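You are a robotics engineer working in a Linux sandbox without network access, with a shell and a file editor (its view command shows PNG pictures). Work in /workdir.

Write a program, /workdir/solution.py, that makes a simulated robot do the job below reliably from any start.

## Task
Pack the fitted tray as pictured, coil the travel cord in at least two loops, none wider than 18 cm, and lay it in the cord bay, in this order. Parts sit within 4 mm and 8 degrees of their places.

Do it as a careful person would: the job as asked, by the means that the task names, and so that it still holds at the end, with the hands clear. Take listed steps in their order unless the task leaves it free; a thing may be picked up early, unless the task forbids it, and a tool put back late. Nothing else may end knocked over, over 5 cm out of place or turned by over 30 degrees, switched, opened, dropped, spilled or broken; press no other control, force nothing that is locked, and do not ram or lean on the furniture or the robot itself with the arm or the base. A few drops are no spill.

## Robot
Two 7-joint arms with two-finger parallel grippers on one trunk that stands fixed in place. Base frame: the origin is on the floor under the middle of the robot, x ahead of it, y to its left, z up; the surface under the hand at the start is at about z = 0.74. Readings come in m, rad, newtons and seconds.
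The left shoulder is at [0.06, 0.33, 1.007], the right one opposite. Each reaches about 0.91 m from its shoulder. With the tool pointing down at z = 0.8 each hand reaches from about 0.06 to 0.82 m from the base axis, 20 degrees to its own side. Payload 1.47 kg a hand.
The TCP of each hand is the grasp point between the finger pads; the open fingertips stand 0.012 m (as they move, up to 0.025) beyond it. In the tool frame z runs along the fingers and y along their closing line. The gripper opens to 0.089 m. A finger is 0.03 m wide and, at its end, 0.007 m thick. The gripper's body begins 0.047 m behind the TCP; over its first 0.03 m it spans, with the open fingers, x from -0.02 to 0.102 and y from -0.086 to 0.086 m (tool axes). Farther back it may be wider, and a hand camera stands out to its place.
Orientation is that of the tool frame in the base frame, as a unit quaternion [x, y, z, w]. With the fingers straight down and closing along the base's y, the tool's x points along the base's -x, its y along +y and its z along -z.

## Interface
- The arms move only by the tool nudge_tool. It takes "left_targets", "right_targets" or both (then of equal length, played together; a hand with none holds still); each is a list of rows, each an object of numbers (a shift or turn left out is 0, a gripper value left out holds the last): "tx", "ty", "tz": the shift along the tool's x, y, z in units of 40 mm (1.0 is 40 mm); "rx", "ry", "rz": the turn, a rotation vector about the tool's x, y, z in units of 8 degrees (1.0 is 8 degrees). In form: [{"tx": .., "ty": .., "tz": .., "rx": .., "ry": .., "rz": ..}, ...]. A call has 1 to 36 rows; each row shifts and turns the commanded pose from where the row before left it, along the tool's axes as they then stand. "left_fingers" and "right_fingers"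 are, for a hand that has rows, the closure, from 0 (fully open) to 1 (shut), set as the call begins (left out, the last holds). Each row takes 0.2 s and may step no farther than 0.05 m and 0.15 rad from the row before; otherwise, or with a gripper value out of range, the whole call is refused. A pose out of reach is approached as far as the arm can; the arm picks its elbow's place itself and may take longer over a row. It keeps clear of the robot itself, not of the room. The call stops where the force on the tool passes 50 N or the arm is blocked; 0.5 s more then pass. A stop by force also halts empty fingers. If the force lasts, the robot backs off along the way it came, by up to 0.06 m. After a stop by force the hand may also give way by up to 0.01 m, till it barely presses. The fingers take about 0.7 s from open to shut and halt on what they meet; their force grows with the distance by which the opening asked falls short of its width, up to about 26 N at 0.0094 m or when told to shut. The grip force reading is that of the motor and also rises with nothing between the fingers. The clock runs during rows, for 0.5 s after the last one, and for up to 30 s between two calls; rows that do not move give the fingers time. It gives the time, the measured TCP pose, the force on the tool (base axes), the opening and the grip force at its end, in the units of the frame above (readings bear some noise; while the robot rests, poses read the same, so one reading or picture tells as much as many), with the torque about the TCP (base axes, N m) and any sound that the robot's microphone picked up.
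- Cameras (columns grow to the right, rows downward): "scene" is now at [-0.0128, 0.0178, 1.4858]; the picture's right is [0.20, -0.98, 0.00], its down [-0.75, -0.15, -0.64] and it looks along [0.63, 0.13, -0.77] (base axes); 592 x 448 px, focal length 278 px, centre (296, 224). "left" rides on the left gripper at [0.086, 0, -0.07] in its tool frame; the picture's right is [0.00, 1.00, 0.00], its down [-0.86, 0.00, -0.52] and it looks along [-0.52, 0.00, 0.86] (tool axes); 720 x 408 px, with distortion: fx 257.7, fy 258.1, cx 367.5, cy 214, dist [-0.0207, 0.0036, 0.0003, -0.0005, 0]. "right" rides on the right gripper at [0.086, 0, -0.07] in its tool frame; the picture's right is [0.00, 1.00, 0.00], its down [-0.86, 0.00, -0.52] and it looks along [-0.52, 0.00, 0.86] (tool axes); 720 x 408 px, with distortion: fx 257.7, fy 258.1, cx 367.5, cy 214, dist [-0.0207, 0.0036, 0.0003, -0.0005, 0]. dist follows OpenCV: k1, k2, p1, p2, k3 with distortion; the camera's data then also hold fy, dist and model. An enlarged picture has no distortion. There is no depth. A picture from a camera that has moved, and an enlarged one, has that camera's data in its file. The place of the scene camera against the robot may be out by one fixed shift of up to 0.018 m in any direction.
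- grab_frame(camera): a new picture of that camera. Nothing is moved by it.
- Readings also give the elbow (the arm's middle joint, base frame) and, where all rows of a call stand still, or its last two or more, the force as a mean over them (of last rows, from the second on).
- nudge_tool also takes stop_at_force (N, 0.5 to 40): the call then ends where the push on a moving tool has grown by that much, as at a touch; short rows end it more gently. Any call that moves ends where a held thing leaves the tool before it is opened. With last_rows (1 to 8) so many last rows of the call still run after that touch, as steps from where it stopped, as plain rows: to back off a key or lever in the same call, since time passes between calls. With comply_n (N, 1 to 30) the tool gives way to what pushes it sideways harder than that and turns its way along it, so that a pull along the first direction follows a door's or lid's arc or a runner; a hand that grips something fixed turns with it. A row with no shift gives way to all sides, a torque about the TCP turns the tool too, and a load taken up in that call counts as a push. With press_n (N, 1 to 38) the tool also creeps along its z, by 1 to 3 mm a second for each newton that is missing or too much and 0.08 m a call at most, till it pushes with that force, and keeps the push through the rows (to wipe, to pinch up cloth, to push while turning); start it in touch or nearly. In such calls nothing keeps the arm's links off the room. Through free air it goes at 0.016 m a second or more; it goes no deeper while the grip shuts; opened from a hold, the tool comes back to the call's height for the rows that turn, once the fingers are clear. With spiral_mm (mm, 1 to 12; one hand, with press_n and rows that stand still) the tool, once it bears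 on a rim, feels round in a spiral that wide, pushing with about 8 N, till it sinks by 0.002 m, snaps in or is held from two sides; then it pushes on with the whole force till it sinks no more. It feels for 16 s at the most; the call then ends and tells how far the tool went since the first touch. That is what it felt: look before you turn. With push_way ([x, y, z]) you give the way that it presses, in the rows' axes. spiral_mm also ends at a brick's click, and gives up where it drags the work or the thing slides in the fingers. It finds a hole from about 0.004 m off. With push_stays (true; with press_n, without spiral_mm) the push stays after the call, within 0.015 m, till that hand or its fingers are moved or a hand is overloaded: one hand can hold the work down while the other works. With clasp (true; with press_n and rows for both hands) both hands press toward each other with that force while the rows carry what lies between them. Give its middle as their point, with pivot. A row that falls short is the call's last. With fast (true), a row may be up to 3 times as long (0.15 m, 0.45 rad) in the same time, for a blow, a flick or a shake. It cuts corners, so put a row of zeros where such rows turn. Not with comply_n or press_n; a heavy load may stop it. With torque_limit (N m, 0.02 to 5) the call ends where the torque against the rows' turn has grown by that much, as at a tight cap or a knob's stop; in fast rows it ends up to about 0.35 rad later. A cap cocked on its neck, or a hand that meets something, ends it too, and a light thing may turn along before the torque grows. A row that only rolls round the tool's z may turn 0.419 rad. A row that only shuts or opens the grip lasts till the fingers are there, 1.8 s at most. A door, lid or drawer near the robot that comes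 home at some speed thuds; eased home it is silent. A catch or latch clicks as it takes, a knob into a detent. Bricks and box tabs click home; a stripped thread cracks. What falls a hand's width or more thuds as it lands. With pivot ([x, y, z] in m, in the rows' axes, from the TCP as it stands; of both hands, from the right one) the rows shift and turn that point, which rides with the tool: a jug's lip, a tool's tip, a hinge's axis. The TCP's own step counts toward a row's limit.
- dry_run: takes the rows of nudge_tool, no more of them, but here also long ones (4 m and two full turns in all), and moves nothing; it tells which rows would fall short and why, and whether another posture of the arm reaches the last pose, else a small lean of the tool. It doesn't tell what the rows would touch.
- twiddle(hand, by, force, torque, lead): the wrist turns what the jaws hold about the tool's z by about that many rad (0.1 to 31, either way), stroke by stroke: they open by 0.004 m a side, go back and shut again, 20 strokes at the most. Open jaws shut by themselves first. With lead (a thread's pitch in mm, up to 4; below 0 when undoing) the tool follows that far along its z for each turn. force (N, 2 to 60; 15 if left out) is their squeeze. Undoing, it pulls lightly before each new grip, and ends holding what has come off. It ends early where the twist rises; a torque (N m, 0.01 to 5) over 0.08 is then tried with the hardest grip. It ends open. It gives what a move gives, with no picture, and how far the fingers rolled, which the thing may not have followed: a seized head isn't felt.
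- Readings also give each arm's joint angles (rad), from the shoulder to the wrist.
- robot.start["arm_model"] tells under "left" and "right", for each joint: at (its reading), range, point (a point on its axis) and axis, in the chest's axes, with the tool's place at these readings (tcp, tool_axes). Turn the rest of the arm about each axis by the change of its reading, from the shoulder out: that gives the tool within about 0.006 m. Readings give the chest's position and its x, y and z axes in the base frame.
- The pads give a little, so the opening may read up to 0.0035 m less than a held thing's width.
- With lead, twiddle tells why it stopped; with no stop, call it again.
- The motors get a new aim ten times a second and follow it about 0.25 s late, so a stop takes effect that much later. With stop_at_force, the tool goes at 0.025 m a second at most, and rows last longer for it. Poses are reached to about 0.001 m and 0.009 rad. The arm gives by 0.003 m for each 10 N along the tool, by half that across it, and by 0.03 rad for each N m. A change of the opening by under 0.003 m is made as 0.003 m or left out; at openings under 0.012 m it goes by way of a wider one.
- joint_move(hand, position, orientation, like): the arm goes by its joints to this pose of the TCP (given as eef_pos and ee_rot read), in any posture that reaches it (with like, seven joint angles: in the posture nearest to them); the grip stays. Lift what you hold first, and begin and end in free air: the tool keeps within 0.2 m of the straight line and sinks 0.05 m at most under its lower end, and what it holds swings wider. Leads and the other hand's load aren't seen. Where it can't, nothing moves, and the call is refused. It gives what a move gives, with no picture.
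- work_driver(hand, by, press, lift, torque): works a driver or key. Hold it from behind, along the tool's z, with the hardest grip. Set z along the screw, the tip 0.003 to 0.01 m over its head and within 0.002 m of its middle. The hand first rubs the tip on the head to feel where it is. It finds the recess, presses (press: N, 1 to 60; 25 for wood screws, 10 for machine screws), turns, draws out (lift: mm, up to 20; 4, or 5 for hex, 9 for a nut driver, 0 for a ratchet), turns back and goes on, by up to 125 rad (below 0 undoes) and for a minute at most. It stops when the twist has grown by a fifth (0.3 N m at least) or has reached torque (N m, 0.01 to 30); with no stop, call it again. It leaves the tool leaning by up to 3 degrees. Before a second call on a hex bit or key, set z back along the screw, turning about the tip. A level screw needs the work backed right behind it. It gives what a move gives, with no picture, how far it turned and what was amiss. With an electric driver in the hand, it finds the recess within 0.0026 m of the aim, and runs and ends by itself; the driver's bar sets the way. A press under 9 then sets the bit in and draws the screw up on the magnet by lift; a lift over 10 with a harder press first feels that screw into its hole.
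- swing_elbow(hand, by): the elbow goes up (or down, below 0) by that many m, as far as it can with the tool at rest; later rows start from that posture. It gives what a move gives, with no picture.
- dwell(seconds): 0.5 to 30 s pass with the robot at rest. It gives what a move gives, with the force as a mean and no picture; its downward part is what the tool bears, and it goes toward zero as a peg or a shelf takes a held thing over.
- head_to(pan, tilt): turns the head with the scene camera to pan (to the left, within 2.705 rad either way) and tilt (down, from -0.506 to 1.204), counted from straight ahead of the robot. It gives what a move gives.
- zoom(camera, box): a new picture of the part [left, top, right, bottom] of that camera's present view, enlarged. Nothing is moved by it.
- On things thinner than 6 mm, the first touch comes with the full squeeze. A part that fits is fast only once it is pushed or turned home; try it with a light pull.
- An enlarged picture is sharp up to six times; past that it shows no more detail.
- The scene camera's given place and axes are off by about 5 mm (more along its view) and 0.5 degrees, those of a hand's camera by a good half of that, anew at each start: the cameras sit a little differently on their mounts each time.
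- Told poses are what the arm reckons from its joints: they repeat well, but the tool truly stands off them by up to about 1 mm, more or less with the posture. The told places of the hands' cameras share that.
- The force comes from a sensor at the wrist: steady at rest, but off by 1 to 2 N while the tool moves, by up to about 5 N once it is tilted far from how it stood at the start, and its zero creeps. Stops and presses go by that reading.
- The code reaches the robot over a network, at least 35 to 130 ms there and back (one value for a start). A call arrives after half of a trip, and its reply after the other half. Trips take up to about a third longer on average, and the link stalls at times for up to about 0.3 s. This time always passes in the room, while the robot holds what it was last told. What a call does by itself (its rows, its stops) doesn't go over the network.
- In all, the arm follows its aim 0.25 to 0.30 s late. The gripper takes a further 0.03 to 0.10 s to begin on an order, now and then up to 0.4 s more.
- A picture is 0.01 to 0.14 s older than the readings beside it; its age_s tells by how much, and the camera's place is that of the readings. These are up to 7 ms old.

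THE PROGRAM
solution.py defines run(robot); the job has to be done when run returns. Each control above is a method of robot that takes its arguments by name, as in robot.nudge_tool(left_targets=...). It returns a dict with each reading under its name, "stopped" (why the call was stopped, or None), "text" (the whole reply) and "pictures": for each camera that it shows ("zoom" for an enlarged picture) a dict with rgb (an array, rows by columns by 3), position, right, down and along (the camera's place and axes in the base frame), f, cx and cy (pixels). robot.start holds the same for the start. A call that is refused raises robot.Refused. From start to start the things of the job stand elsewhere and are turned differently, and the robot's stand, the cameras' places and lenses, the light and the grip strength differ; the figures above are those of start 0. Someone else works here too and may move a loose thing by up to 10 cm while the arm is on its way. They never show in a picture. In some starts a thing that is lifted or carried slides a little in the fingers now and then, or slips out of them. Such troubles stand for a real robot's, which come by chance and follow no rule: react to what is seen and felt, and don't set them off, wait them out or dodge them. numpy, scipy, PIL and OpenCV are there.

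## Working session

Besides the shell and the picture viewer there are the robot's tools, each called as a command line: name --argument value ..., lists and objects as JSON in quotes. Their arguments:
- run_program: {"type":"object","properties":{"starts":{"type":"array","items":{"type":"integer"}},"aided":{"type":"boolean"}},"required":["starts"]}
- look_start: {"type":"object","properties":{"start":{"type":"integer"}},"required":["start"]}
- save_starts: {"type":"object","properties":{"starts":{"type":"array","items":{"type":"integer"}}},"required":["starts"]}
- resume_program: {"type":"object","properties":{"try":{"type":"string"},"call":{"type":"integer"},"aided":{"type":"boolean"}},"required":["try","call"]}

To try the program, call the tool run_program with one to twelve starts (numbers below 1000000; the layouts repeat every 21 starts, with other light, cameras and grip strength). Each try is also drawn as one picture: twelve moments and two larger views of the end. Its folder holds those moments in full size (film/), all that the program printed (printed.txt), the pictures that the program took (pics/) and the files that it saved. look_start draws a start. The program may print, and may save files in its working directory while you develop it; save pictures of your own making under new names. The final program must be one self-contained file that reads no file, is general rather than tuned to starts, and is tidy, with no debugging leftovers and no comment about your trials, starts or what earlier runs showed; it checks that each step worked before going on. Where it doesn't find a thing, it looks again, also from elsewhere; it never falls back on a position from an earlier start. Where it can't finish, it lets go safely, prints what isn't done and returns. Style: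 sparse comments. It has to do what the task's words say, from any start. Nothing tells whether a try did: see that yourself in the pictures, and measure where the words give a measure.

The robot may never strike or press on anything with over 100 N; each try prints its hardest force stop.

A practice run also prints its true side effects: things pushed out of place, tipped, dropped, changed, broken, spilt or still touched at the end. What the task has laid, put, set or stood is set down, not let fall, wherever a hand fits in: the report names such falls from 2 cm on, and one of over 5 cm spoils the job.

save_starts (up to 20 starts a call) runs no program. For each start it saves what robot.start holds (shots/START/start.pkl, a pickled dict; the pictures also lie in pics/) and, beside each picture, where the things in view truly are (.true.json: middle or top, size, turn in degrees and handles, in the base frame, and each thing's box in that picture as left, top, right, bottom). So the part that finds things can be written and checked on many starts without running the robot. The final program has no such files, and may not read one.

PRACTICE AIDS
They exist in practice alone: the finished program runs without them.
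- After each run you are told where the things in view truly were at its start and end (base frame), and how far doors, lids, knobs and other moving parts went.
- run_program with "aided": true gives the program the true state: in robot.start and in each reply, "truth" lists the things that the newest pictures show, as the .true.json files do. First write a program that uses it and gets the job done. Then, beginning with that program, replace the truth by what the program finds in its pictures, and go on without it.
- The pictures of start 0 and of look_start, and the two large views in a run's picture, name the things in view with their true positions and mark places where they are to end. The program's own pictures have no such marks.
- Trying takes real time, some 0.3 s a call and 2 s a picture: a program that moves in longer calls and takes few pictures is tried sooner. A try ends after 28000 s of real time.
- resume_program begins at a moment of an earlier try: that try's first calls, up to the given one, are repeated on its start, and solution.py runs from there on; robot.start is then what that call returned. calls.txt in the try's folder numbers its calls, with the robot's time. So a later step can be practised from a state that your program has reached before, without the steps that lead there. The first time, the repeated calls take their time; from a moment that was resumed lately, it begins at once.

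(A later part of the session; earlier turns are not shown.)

View /tmp/a.png

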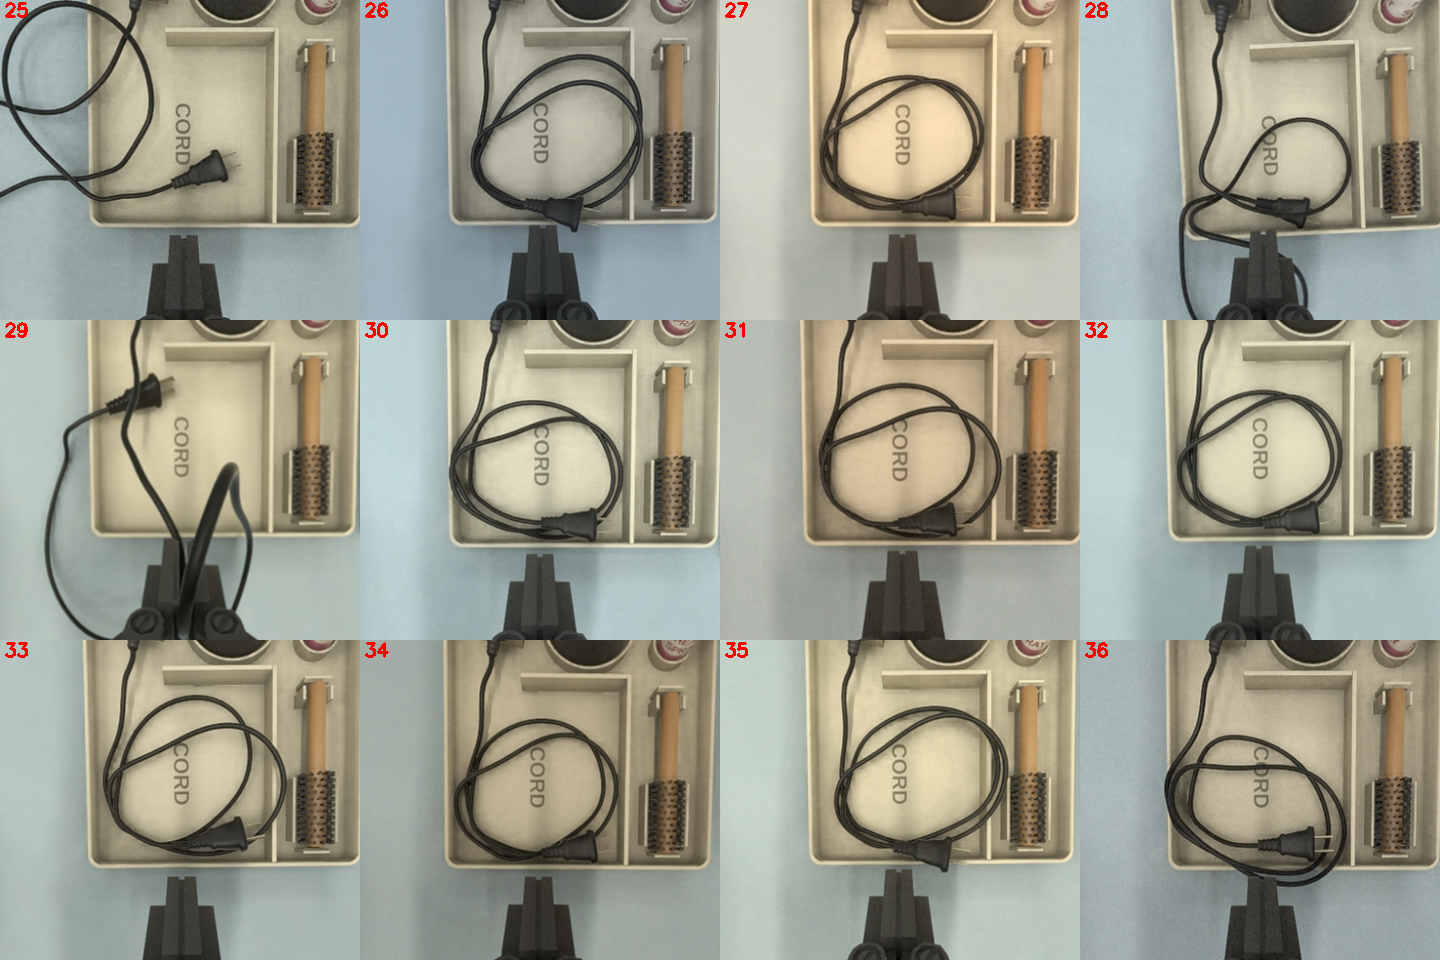

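```bash
cd /workdir; wc -l dev/src/*; cat dev/src/62_coil.py
```

```text
   67 dev/src/00_head.py
  150 dev/src/10_arm.py
   81 dev/src/20_view.py
   43 dev/src/30_fit.py
  112 dev/src/35_tray.py
  104 dev/src/40_parts.py
  180 dev/src/45_find.py
  115 dev/src/50_room.py
   86 dev/src/55_move.py
  181 dev/src/57_look.py
  311 dev/src/58_pack.py
   78 dev/src/60_trace.py
  374 dev/src/62_coil.py
   29 dev/src/90_main.py
 1911 total
# ---------------------------------------------------------------- coiling the cord

# The cord is springy, so no twist may stay in it. Its plug is first led round to lie across it; this ring is pinched
# shut and turned once more round, which makes the second loop. Both loops are then carried into the bay together.
# Keys of a stroke: x, y in the tray's frame, z, then the heading, bank and pitch of the cord in the grip.
STRETCH = vec((-0.225, -0.66, 1.0, -80), (-0.175, -0.61, 0.90, -60), (-0.005, -0.45, 0.80, 10), (0.055, -0.40, 0.79, 40))
AROUND = vec((0.095, -0.36, 0.80, 60), (0.055, -0.23, 0.82, 130), (-0.065, -0.17, 0.83, 200), (-0.145, -0.2, 0.81, 245),
             (-0.23, -0.2, 0.795, 250), (-0.33, -0.228, 0.785, 244))
RAISED = vec(-0.205, -0.30, 0.88, -85)
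ROUND_AGAIN = vec((-0.2, -0.35, 0.91, 75), (-0.125, -0.35, 0.83, 80), (-0.138, -0.276, 0.825, 112), (-0.176, -0.21, 0.825, 142),
                  (-0.22, -0.16, 0.82, 168), (-0.25, -0.125, 0.81, 185), (-0.25, -0.125, 0.79, 185))
INTO_BAY = vec((-0.205, -0.09, 0.84, 205, 15, 15), (-0.18, -0.10, 0.888, 215, 10, 28), (-0.15, -0.11, 0.911, 240, 10, 32),
               (-0.125, -0.115, 0.916, 280, 10, 38), (-0.09, -0.115, 0.912, 320, 5, 38), (-0.075, -0.115, 0.90, 337, 5, 30),
               (-0.072, -0.122, 0.86, 337, 5, 18), (-0.073, -0.15, 0.815, 338, 0, 8), (-0.074, -0.159, 0.777, 339, 0, 0))
OVER_BAY = [((-0.04, -0.16, 0.27), (-0.04, -0.17), 90), ((-0.14, -0.15, 0.27), (-0.05, -0.17), 90),
            ((0.03, -0.15, 0.27), (-0.04, -0.17), 90), ((-0.07, -0.1, 0.27), (-0.12, -0.1), 0)]
LEAD, PINCH_AT, TAIL = 0.19, 0.627, 0.053  # from the dryer to the first and to the second loop, and from that to the plug
WATCH = ((-0.27, 0.08, 0.28), (-0.2, -0.04), -75)
PLUG_GRIP = TABLE + 0.026
STACKED = 0.0053  # the opening at which the strands lie one above the other, so that each is clamped
WORKING = ((0.014, 0.2), (0.02, -0.2), (0.014, 0), (0.026, 0.3), (0.02, -0.3), (0.032, 0))  # openings and turns that settle them
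WRIST_PLAY = 160
OVER_CORD = [((-0.205, -0.36, 0.38), (-0.205, -0.36), 90), ((-0.005, -0.16, 0.38), (-0.105, -0.13), 90),
             ((-0.275, -0.16, 0.38), (-0.205, -0.11), 90), ((-0.175, -0.01, 0.38), (-0.175, 0.02), 90)]
Crossing = collections.namedtuple("Crossing", "first tail point heading angle")


def crossing(cord):
    """Where the cord's end lies across it, or None."""
    fine = resample(cord, 0.002)
    s, angle = np.linspace(0, CORD_LENGTH, len(fine)), headings(fine)
    apart = np.linalg.norm(fine[:, None, :2] - fine[:, :2], axis=2)
    apart[(s[:, None] > s - 0.25) | (s < 0.8) | (s[:, None] < 0.35)] = 1
    i, j = np.unravel_index(apart.argmin(), apart.shape)
    between = angle[i] - angle[j] + 360
    if apart[i, j] < 0.004 and 10 < between < 130:
        return Crossing(s[i], CORD_LENGTH - s[j], (fine[i] + fine[j]) / 2, angle[i] - between / 2, between)
    return None


def leaned(hand, p, R):
    """The same attitude, tipped outward as far as the arm needs to reach the point."""
    way, angle = outward(hand, p), np.radians(np.arange(0, 45, 0.5))
    far, high = (p - hand.chain.shoulder) @ way, p[2] - hand.chain.shoulder[2]
    wrist = np.hypot(far - 0.247 * np.sin(angle) - 0.076 * np.cos(angle), high + 0.247 * np.cos(angle) - 0.076 * np.sin(angle))
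    more = angle[(wrist < 0.638).argmax()] - np.arcsin(R[:, 2] @ way)
    return turn(max(more, 0) * np.clip((far - 0.55) / 0.07, 0, 1) * np.cross(way, UP)) @ R


class Coiler(Packer):
    """Coils the cord with the right hand; back tells whether the tool's x points back along the cord."""

    wound = None  # the plug's heading with all the turns that it has been given

    def pose(self, key, back):
        p, (course, bank, pitch) = from_tray(self.room.tray, key[:3]), np.radians(np.r_[key, 0, 0][3:6])
        R = Rot.from_euler("ZYX", [self.room.tray[2] + course, -pitch, bank]).as_matrix()
        R = leaned(self.right, p, R @ aim(np.pi * back))
        return p - 0.022 * (R[:, 2] + UP), R

    def key(self, point, course):
        return np.r_[to_tray(self.room.tray, point), course - np.degrees(self.room.tray[2])]

    def stroke(self, keys, back=True, wound=360):
        """Carry the cord through the keys; the plug is wound by so much more than the cord in the grip."""
        hand, keys, poses = self.right, [np.r_[key, 0, 0][:6] for key in keys], []
        for a, b in zip(keys, keys[1:]):
            n = int(max(np.linalg.norm(b[:3] - a[:3]) / 0.022, np.linalg.norm(b[3:] - a[3:]) / 7)) + 1
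            poses += [(self.pose(key, back), key[3]) for key in np.linspace(a, b, n + 1)[1:]]
        stop = hand.follow([pose for pose, _ in poses])
        log("stroke", stop, keys[-1][:4], (hand.p - poses[-1][0][0]) * 1000, np.degrees(np.linalg.norm(rotvec(hand.R.T @ poses[-1][0][1]))).round(1), hand.read("joint angles").round(2), hand.gap)  #D
        self.wound = wound + min(poses, key=lambda entry: np.linalg.norm(entry[0][0] - hand.p))[1]
        if hand.gap < 0.0025:
            raise Trouble("the cord slipped out of the fingers")
        if stop:
            raise Trouble(f"the hand with the cord was {stop}")

    def line(self, views, search=LOOSE, length=CORD_LENGTH):
        dryer = self.room.parts["dryer"]
        root = moved(dryer, vec(0.054, 0, 0) + 0.136 * HANDLE_WAY)
        return trace_cord(views, root, dryer[:3, :3] @ HANDLE_WAY, self.room.tray, search, length)

    def trace(self):
        """The cord's line and the plug's pose."""
        self.right.fingers(0)
        views = self.tour(self.right, self.room.tray, OVER_CORD)
        cord, support = self.line(views)
        plug = self.find_plug(cord[-1], views)
        self.wound = headings(cord)[-1] if self.wound is None else self.wound
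        log("trace", support.mean().round(2), support.min().round(2), "end", to_tray(self.room.tray, cord[-1]), headings(cord)[-1].round(), self.course(plug).round(), *[np.array([x]).ravel() for x in crossing(cord) or ()]); np.save(f"trace_{TAG[0]}.npy", cord)  #D
        return cord, plug

    def find_plug(self, near, views=None):
        """Look for the plug near a point, then from closer by, then all over the table."""
        spots = near * [1, 1, 0] + box_points(*[np.arange(-0.06, 0.06, 0.004)] * 2, [TABLE])
        spots[self.room.on_tray(spots), 2] = FLOOR
        plug, score = find("plug", views, spots) if views else (None, 0)
        if score < 0.35:
            plug, score = find("plug", self.tour(self.right, near, ROUND, 0.25), spots)
        for stops in (OVER_CORD, RIGHT_SIDE, FRONT):
            if score < 0.3:
                log("plug not found", round(score, 2))  #D
                views = self.tour(self.right, self.room.tray, stops)
                near = find("plug", views, self.spots(views))[0][:3, 3]
                spots = near * [1, 1, 0] + box_points(*[np.arange(-0.02, 0.02, 0.004)] * 2, [near[2] - 0.009])
                plug, score = find("plug", self.tour(self.right, near, ROUND, 0.25), spots)
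        log("plug at", to_tray(self.room.tray, plug[:3, 3]), np.degrees(heading(plug[:3, 0])).round(), round(score, 2))  #D
        if score < 0.3:
            raise Trouble("the plug is nowhere to be seen")
        return plug

    def course(self, plug):
        return self.wound + np.degrees(wrap(heading(plug[:3, 0]) - np.radians(self.wound)))

    def take_plug(self, plug, back):
        """Grip the plug; gives the key of the grip."""
        hand, gap = self.right, 0.038 if self.room.on_tray(plug[:3, 3]) else 0.05
        for height in (HOVER, 0):
            key = self.key(vec(*(plug[:3, 3] - 0.006 * plug[:3, 0])[:2], plug[2, 3] + 0.017), self.course(plug))
            p, R = self.pose(key, back)
            if height:
                self.go(hand, p + height * UP, R)
                hand.fingers(gap)
                fit, score = best_fit("plug", [plug], [hand.look(plug[:3, 3], 0.16)], vec(0.004, 0.004, 0, 0, 0, 0.1), (5, 3, 2, 1.5))
                log("plug", (fit - plug)[:3, 3] * 1000, round(score, 2))  #D
                if score < 0.25:
                    raise Trouble("the plug has been moved")
                plug = fit
        hand.move(p + 0.025 * UP, R)
        hand.move(p, R, stop_at_force=6)
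        if hand.p[2] > p[2] + 0.007 or not 0.015 < hand.fingers(0) < 0.036:
            self.release(hand, gap)
            raise Trouble("the grip on the plug is wrong")
        return key

    def lead(self, plug, keys, back):
        """Take the plug through the keys and set it down under the last."""
        hand = self.right
        first = self.take_plug(plug, back)
        last = vec(*keys[-1][:2], PLUG_GRIP + 0.0005, keys[-1][3])
        self.stroke([first, first + vec(0, 0, 0.025, 0), *keys, last + vec(0, 0, 0.012, 0)], back, 0)
        if hand.gap < 0.012:
            raise Trouble("the plug slid through the fingers")
        hand.move(*self.pose(last, back), step=0.002, stop_at_force=3)
        for gap in (0.029, 0.033, 0.04, 0.05, 0.065):
            hand.fingers(gap)
        hand.move(hand.p + 0.025 * UP, step=0.004)
        hand.move(hand.p + 0.05 * UP)
        hand.fingers(0)

    def straight_course(self, point):
        """The heading of the cord at which the wrist is in the middle of its range."""
        return np.degrees(heading(point - self.right.chain.shoulder)) + 9

    def unwind(self):
        """Turn the plug back, grip by grip, till the cord has no loops; gives the plug's pose."""
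        for i in range(5):
            TAG[0] = f"a{i}"  #D
            _, plug = self.trace()
            course = self.course(plug)
            turned = course - self.straight_course(plug[:3, 3])
            if abs(turned) < WRIST_PLAY:
                return plug
            way, half_turns = np.sign(turned), np.ceil((abs(turned) - WRIST_PLAY) / 180)
            spot = vec(-0.2, -0.42, 0.82)
            end = way * max(way * self.straight_course(from_tray(self.room.tray, spot)) + 180 * half_turns - WRIST_PLAY, 0)
            log("unwind", course, half_turns, end)  #D
            above = self.key(vec(*plug[:2, 3], 0.92), course)
            self.lead(plug, [above, vec(-0.22, -0.55, 0.97, (course + 3 * end) / 4), vec(*spot, end)], half_turns % 2)
        raise Trouble("the cord stays twisted")

    def make_loop(self):
        """Lay the cord's end across it; gives the crossing."""
        self.lead(self.unwind(), STRETCH, False)
        TAG[0] = "b"  #D
        self.lead(self.find_plug(from_tray(self.room.tray, STRETCH[-1, :3])), AROUND, True)
        for i in range(4):
            TAG[0] = f"c{i}"  #D
            cord, plug = self.trace()
            cross = crossing(cord)
            if cross and abs(cross.first - PINCH_AT) < 0.015 and abs(cross.tail - TAIL) < 0.012:
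                return cross
            if np.linalg.norm(cord[-1] - plug[:3, 3]) > 0.08 or headings(cord)[-1] < 150:
                break
            shift = (cord[round(PINCH_AT / CORD_STEP)] - cord[round((CORD_LENGTH - TAIL) / CORD_STEP)]) * [1, 1, 0]
            log("shift", shift)  #D
            self.lead(plug, [self.key(plug[:3, 3] - 0.006 * plug[:3, 0] + shift + 0.035 * UP, self.course(plug))], True)
        raise Trouble("the cord does not stay in a loop")

    def gather(self, p, R, gaps):
        """Find the table with the open fingers and shut them along it."""
        hand = self.right
        hand.move(vec(*p[:2], TABLE + tip_depth(gaps[0]) - 0.004), R, step=0.001, stop_at_force=3)
        ground = hand.p[2] - tip_depth(hand.gap)
        log("touch", round(ground, 4))  #D
        for gap in gaps[1:]:
            hand.move(vec(*p[:2], ground + tip_depth(max(gap, 0.005)) + 0.0002), R, right_fingers=1 - gap / FULL_GAP)
        p, working = hand.p, itertools.cycle(WORKING)
        for _ in range(12):
            if hand.fingers(0) < 0.0025:
                raise Trouble("the fingers missed the cord")
            log("pinch", hand.gap, hand.read("gripper_force"))  #D
            if hand.gap < STACKED and hand.read("gripper_force") > 20:
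                return
            gap, twist = (hand.gap + 0.0032, 0) if hand.gap < STACKED + 0.0005 else next(working)
            log("work", gap, twist)  #D
            hand.move(p, yawed(twist) @ R, right_fingers=1 - gap / FULL_GAP)
        hand.fingers(0)

    def pinch(self, cross):
        """Grip both strands at the crossing, with the wrist flipped so that it can turn on afterwards."""
        hand, gaps = self.right, (0.072, 0.062, 0.053, 0.044, 0.034, 0.024, 0.014, 0)
        key = self.key(vec(*cross.point[:2], TABLE + tip_depth(0.005)), cross.heading)
        p, R = self.pose(key, True)
        q, _ = hand.chain.inverse(p + 0.16 * UP, R @ yawed(np.pi))
        q[0, 4:6] = 2.9, -q[0, 5]
        hand.jump(p + 0.16 * UP, R, hand.chain.inverse(p + 0.16 * UP, R, q, 100, 0.35)[0][0])
        hand.fingers(gaps[0])
        hand.move(p + 0.003 * UP, R)
        self.gather(p, R, gaps)
        return key

    def swap_wrist(self, p, R, q):
        """Go over to another posture of the wrist in small steps, the TCP on a straight line."""
        hand = self.right
        start, angles = hand.p, hand.read("joint angles")
        for u in np.linspace(0, 1, 11)[1:]:
            step = angles + u * (q - angles)
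            for _ in range(10):
                tcp, tool, points, axes = hand.chain.forward(step)
                step[[0, 1, 3]] += np.linalg.solve(np.cross(axes[0], tcp[0] - points[0])[[0, 1, 3]].T, start + u * (p - start) - tcp[0])
            hand.jump(tcp[0], tool[0], step)

    def watch(self, length):
        """The first stretch of the cord, seen from both hands."""
        middle = from_tray(self.room.tray, vec(-0.16, -0.15, 0.76))
        return self.line([self.left.look(middle, 0.3), self.right.look()], LIFTED, length)[0]

    def lead_round(self, key):
        """Lead the pinched ring round to the cord's first stretch."""
        hand = self.right
        self.stroke([key, key + vec(0, 0, 0.04, 0), RAISED])
        p, R = self.pose(ROUND_AGAIN[0], True)
        self.swap_wrist(p, R, hand.chain.inverse(p, R)[0][0])
        eye, target, facing = WATCH
        centre = vec(*self.room.tray[:2], TABLE)
        self.travel(self.left, *viewpoint(centre + eye, centre + [*target, 0.02], np.radians(facing)))
        TAG[0] = "w"  #D
        self.stroke(ROUND_AGAIN)
        return ROUND_AGAIN[-1]

    def take_lead(self, key):
        """Take the cord's first stretch into the grip too, and lift it; gives the key reached."""
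        hand, course = self.right, ROUND_AGAIN[-1, 3]
        inward = yawed(np.radians(course))[:, 1]
        for z in (0.785, 0.777):
            cord = self.watch(LEAD + 0.04)
            last, key = key, self.key(vec(*cord[round(LEAD / CORD_STEP), :2], z) - 0.018 * inward, course)
            log("lower", key * [1000, 1000, 1000, 1], ((cord[18::3] - hand.p) @ hand.R * 1000).round().astype(int).tolist())  #D
            if np.abs(key[:2] - [-0.215, -0.125]).max() > 0.075:
                raise Trouble("the cord does not leave the dryer as it should")
            self.stroke([last, key])
        for u in (0.2, 0.4, 0.7, 1):
            p, R = self.pose(key + u * vec(*0.016 * inward, 12), True)
            hand.move(p, R, right_fingers=1 - 0.054 * u / FULL_GAP)
        key += vec(*0.016 * inward, 12)
        self.watch(0.02)  #D
        self.gather(p, R, (0.054, 0.044, 0.034, 0.024, 0.014, 0))
        key[2] = hand.p[2]
        raised = vec(*(key[:2] + [0.012, -0.008]), 0.80, 200, 15)
        self.stroke([key, raised])
        return raised

    def holds_lead(self):
        hand = self.right
        end = (self.watch(LEAD - 0.03)[-1] - hand.p) @ hand.R
        log("lead", end * 1000, hand.gap)  #D
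        return end[2] < 0.034 or hand.gap < STACKED

    def open_and_rise(self, gaps):
        hand = self.right
        for gap in gaps:
            hand.fingers(gap)
        hand.move(hand.p + 0.03 * UP, step=0.004)
        hand.move(hand.p + 0.09 * UP)

    def stow(self, key):
        self.stroke([key, *INTO_BAY[:3]])
        self.watch(0.02)  #D
        self.stroke(INTO_BAY[2:7])
        self.watch(0.02)  #D
        self.stroke(INTO_BAY[6:])
        self.watch(0.02)  #D
        self.open_and_rise((0.012, 0.018, 0.026))

    def inspect_coil(self):
        """The cord's line if it lies in two narrow loops in and about the bay, else None."""
        self.right.fingers(0)
        cord, support = self.line(self.tour(self.right, self.room.tray, OVER_BAY, 0.4), COILED)
        turns, widths = np.ptp(headings(cord)[[0, -1]]) / 360, loop_widths(cord)
        log("coiled?", support.mean().round(2), support.min().round(2), "turns", turns.round(2), np.array(widths), "z", cord[:, 2].mean().round(3), cord[20:, 2].max().round(3), to_tray(self.room.tray, cord[-1]), "out", self.overhang(cord).max().round(4), self.overhang(cord).argmax()); np.save(f"trace_{TAG[0]}.npy", cord)  #D
        return cord if support.mean() > 0.75 and turns > 1.9 else None

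    def overhang(self, cord):
        """How far each point of the cord stands out of the bay, which is open toward the dryer's handle."""
        at = to_tray(self.room.tray, cord)[:, :2]
        out = np.abs(at - BAY[:2]) - BAY_HALF
        out[(at[:, 0] < -0.06) & (at[:, 1] > BAY[1]), 1] = 0
        return out.max(1)

    def tuck(self, cord, i):
        """Take a strand that rides on the bay's wall inward and down."""
        hand, course = self.right, headings(cord)[i]
        course = self.straight_course(cord[i]) + wrap(course - self.straight_course(cord[i]), 180)
        key = self.key(vec(*cord[i, :2], RIM), course)
        p, R = self.pose(key, False)
        key[2] += RIM + 0.001 - (p + hand_points(0.01)[0] @ R.T)[:, 2].min()
        p, R = self.pose(key, False)
        self.go(hand, p + HOVER * UP, R)
        hand.fingers(0.026)
        hand.move(p + 0.015 * UP, R)
        hand.move(p, R, stop_at_force=4)
        hand.fingers(0)
        log("tuck", i, key, (hand.p - p) * 1000, hand.gap)  #D
        key[:2] = BAY[:2] + np.clip(key[:2] - BAY[:2], 0.016 - BAY_HALF, BAY_HALF - 0.016)
        hand.follow([(hand.p + 0.004 * UP, R), self.pose(key + vec(0, 0, 0.004, 0), False)], step=0.006)
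        hand.move(hand.p - (RIM - FLOOR - 0.004) * UP, step=0.002, stop_at_force=3)
        self.open_and_rise((0.013,))

    def tidy_coil(self):
        """Check the coil and tuck in what stands out; tells whether all of it lies in the bay."""
        for tucks in range(4):
            TAG[0] = f"z{tucks}"  #D
            cord = self.inspect_coil()
            if cord is None:
                raise Trouble("the cord does not lie coiled in its bay")
            out = self.overhang(cord)
            if out.max() < 0.0035 or tucks == 3:
                break
            self.tuck(cord, out.argmax())
        if out.max() > 0.025 or max(loop_widths(cord), default=1) > 0.18:
            raise Trouble("a loop stands out of the bay")
        return out.max() < 0.0035

    def drop_cord(self):
        """Set down what the right hand may still hold, and bring its wrist back to the usual posture."""
        hand = self.right
        if 0.0025 < hand.gap < 0.036 and hand.read("gripper_force") > 3:
            hand.move(vec(*hand.p[:2], PLUG_GRIP), step=0.005, stop_at_force=3)
            self.open_and_rise((hand.gap + 0.008, hand.gap + 0.02))
        if abs(hand.read("joint angles")[4]) > 1.5:
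            p, R = self.pose(ROUND_AGAIN[0], True)
            hand.move(vec(*hand.p[:2], p[2]))
            self.swap_wrist(p, R, hand.chain.inverse(p, R)[0][0])

    def coil(self):
        for _ in range(5):
            try:
                key = self.lead_round(self.pinch(self.make_loop()))
                for _ in range(3):
                    key = self.take_lead(key)
                    if self.holds_lead():
                        break
                self.stow(key)
                if not self.tidy_coil():
                    print("a strand of the coil still leans on the bay's wall")
                return
            except Trouble as trouble:
                print(trouble)
                log("TROUBLE", trouble, NCALL[0])  #D
                self.drop_cord()
        raise Trouble("the cord is not coiled in its bay")
```

```bash
cd /workdir; cat dev/src/60_trace.py; cat dev/src/90_main.py; cat dev/t_z2.py; cat dev/zv.py; cat dev/mk.sh; cat dev/e_all.py
```

```text
# ---------------------------------------------------------------- tracing the cord

CORD_LENGTH = 1.10
CORD_STEP = 0.01
UNSEEN = 0.45
# A search's breadth, the price of a bend, the sharpest bend, the price of height, and its box in the tray's frame.
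Search = collections.namedtuple("Search", "beam stiffness bends weight box")
LOOSE = Search(1200, 2.0, 4, 3.5, vec((-0.5, -0.9, 0), (0.3, 0.5, 0.79)))
LIFTED = Search(2500, 2.0, 4, 0.5, vec((-0.5, -0.9, 0), (0.3, 0.5, 0.815)))
COILED = Search(1200, 0.8, 6, 0.5, vec((-0.16, -0.22, 0), (0.065, 0.01, 0.795)))


def cord_evidence(view):
    """Per pixel: 1 on thin black lines, about a half where it cannot be told, else 0."""
    grey = view.rgb.mean(2)
    width = view.f * 0.005 / max(view.p[2] - FLOOR, 0.1)
    ground = cv2.morphologyEx(grey, cv2.MORPH_CLOSE, disc(2.2 * width))
    level = np.median(grey)
    black = np.clip((0.72 - grey / level) / 0.36, 0, 1)
    thin = np.clip((0.85 - grey / (ground + 1)) / 0.45, 0, 1)
    evidence = black * np.maximum(thin, UNSEEN)
    evidence[view.gripper()] = UNSEEN
    return cv2.GaussianBlur(evidence.astype(np.float32), (0, 0), 0.25 * width)


def trace_cord(views, root, way, tray, search, length=CORD_LENGTH):
    """The cord's middle line from its root on, by a beam search over all views; with its support."""
    maps, beam = [cord_evidence(view) for view in views], search.beam
    widths = [view.f * 0.0035 / (view.p[2] - FLOOR) for view in views]
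    bends = np.array(list(itertools.product(np.arange(-search.bends, search.bends + 1) * 0.09, np.arange(-2, 3) * 0.11)))
    shifts = box_points(*[np.arange(-3, 4) * 0.002] * 3)
    paths = (root + shifts)[:, None]
    angles = np.tile([heading(way), np.arcsin(way[2])], (len(paths), 1))
    last, cost, support = np.zeros((len(paths), 2)), 2e4 * (shifts ** 2).sum(1), np.zeros((len(paths), 0))
    for _ in range(int(round(length / CORD_STEP))):
        a = angles[:, None] + bends
        step = CORD_STEP * np.stack([np.cos(a[..., 0]) * np.cos(a[..., 1]),
                                     np.sin(a[..., 0]) * np.cos(a[..., 1]), np.sin(a[..., 1])], -1)
        ends = paths[:, -1, None] + step
        seen = np.array([sample(m, v.project(np.stack([ends, ends - step / 2])), UNSEEN).mean(0)
                         for m, v in zip(maps, views)])
        at = to_tray(tray, ends)
        height = at[..., 2] - np.where((np.abs(at[..., :2]) < TRAY_HALF).all(-1), FLOOR, TABLE) - 0.0025
        prior = (cost[:, None] + search.stiffness * ((bends ** 2).sum(1) + ((bends - last[:, None]) ** 2).sum(-1))
                 + search.weight * np.abs(height) + 150 * np.maximum(-0.002 - height, 0)
                 + 100 * np.abs(at - np.clip(at, *search.box)).sum(-1))
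        picks = np.argsort((prior + 2 * (1 - seen.mean(0))).ravel())[:8 * beam]
        cells = np.c_[ends.reshape(-1, 3)[picks] / [0.002, 0.002, 0.003], a.reshape(-1, 2)[picks] / 0.15]
        picks = picks[np.sort(np.unique(cells.round() @ 1009.0 ** np.arange(5), return_index=True)[1])]
        i, j = np.unravel_index(picks[:3 * beam], prior.shape)
        seen = seen[:, i, j]
        if paths.shape[1] > 12:
            for k, view in enumerate(views):  # pixels that the path already explains count less
                old, new = view.project(paths[:, :-10]), view.project(ends[i, j])[:, None]
                near = np.clip(((old[i] - new) ** 2).sum(-1).argmin(1), 1, old.shape[1] - 2)
                along, off = unit(old[i, near + 1] - old[i, near - 1]), new[:, 0] - old[i, near]
                off -= along * np.clip((off * along).sum(1), -2 * widths[k], 2 * widths[k])[:, None]
                seen[k] *= np.clip(np.linalg.norm(off, axis=1) / widths[k], 0.55, 1)
        total = prior[i, j] + 2 * (1 - seen.mean(0))
        keep = np.argsort(total)[:beam]
        i, j, cost = i[keep], j[keep], total[keep]
        paths, angles, last = np.concatenate([paths[i], ends[i, j, None]], 1), a[i, j], bends[j]
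        support = np.c_[support[i], seen.mean(0)[keep]]
    return paths[0], support[0]


def headings(cord):
    return np.degrees(np.unwrap(heading(np.gradient(cord, axis=0))))


def loop_widths(cord):
    """The widths of the whole turns that the cord makes round its middle, counted back from its end."""
    angle = np.unwrap(heading(cord - cord[len(cord) // 5:].mean(0)))
    turns = np.abs(angle - angle[-1]) // (2 * np.pi)
    loops = [cord[turns == n, :2] for n in range(int(turns.max()))]
    return [np.linalg.norm(loop[:, None] - loop, axis=2).max() for loop in loops]


# ---------------------------------------------------------------- the job

def withdraw(bench):
    """Set down whatever a hand still holds, and take both hands clear."""
    for hand in bench.hands:
        try:
            if hand.gap > 0.0025 and hand.read("gripper_force") > 15:
                hand.move(vec(*hand.p[:2], PLUG_GRIP), step=0.005, stop_at_force=4)
                bench.release(hand, hand.gap + OPENING)
            bench.park(hand)
        except Trouble as trouble:
            print(trouble)


def run(robot):
    bench, done = Coiler(robot), []
    try:
        bench.survey()
        for name in ORDER:
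            bench.pack(name)
            done.append(name)
        bench.coil()
        done.append("cord")
        bench.check_parts([name for name in ORDER if name != "spray"])
        print("The tray is packed and the cord is coiled in its bay.")
    except Trouble as trouble:
        print(f"Stopped because {trouble}. Not done:", ", ".join(n for n in [*ORDER, "cord"] if n not in done) or "the last check")
    finally:
        withdraw(bench)
from t_s12 import *
ims=[]
for run in sys.argv[1].split(','):
    tag=sys.argv[2] if len(sys.argv)>2 else 'z'
    b=bench(run); V=load(run,tag)[-4:]
    if not V: continue
    t0=time.time(); cord,sup=b.line(V,COILED); o=b.overhang(cord)
    print(run,sup.mean().round(2),sup.min().round(2),'turns',(np.ptp(headings(cord)[[0,-1]])/360).round(2),np.array(loop_widths(cord)),'out',o.max().round(4),o.argmax(),'z',cord[o.argmax(),2].round(3),round(time.time()-t0,1))
    v=V[0]; im=dots(v,cord,r=1.3); im=dots(v,cord[o>.0035],(0,255,255),im,2.5) if (o>.0035).any() else im
    u=v.project(from_tray(b.room.tray,BAY)).astype(int); h=im.shape[0]//2; x0=max(0,min(u[0]-h,im.shape[1]-2*h)); ims.append(cv2.resize(im[:,x0:x0+2*h],(330,330),interpolation=cv2.INTER_AREA))
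c=min(4,len(ims))
while len(ims)%c: ims.append(ims[0]*0)
cv2.imwrite('/tmp/a.png',np.vstack([np.hstack(ims[i:i+c]) for i in range(0,len(ims),c)])[...,::-1])
from t_s12 import *
import glob
# zv.py RUNS tag [view] : crops round the bay with saved trace
ims=[]; runs=[]
for r in sys.argv[1].split(','): runs+=[x.split('/')[-1] for x in sorted(glob.glob(f'runs/{r}*'))]
tag=sys.argv[2]; k=int(sys.argv[3]) if len(sys.argv)>3 else 0; S=int(sys.argv[4]) if len(sys.argv)>4 else 330
for run in runs:
    P=[p for p in pickle.load(open(f'runs/{run}/pics.pkl','rb')) if p['tag']==tag]
    if not P: continue
    im=np.ascontiguousarray(P[k]['rgb']); H,W=im.shape[:2]; im=im[:int(.8*H),int(W*.5-.45*H):int(W*.5+.45*H)]
    im=cv2.resize((255*(im/255)**.75).astype(np.uint8),(S,S*8//9),interpolation=cv2.INTER_AREA); cv2.putText(im,run[-2:],(4,16),0,.6,(255,0,0),2); ims.append(im)
c=min(4,len(ims))
while len(ims)%c: ims.append(ims[0]*0)
cv2.imwrite('/tmp/a.png',np.vstack([np.hstack(ims[i:i+c]) for i in range(0,len(ims),c)])[...,::-1])
#!/bin/sh
cd /workdir; cat dev/src/*.py dev/shim.py "$@" > solution.py; python3 -m py_compile solution.py
_run=run
def run(robot):
    import traceback
    global Coiler
    shim(robot); b=Coiler(robot); spy(b); C=Coiler; Coiler=lambda r: b; co=b.coil
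    def coil(): keep(b); log('PACKED at call', NCALL[0]); co()
    b.coil=coil
    try: _run(robot)
    except Exception: print(traceback.format_exc()[-600:])
    finally: Coiler=C; dump(); keep(b)
```

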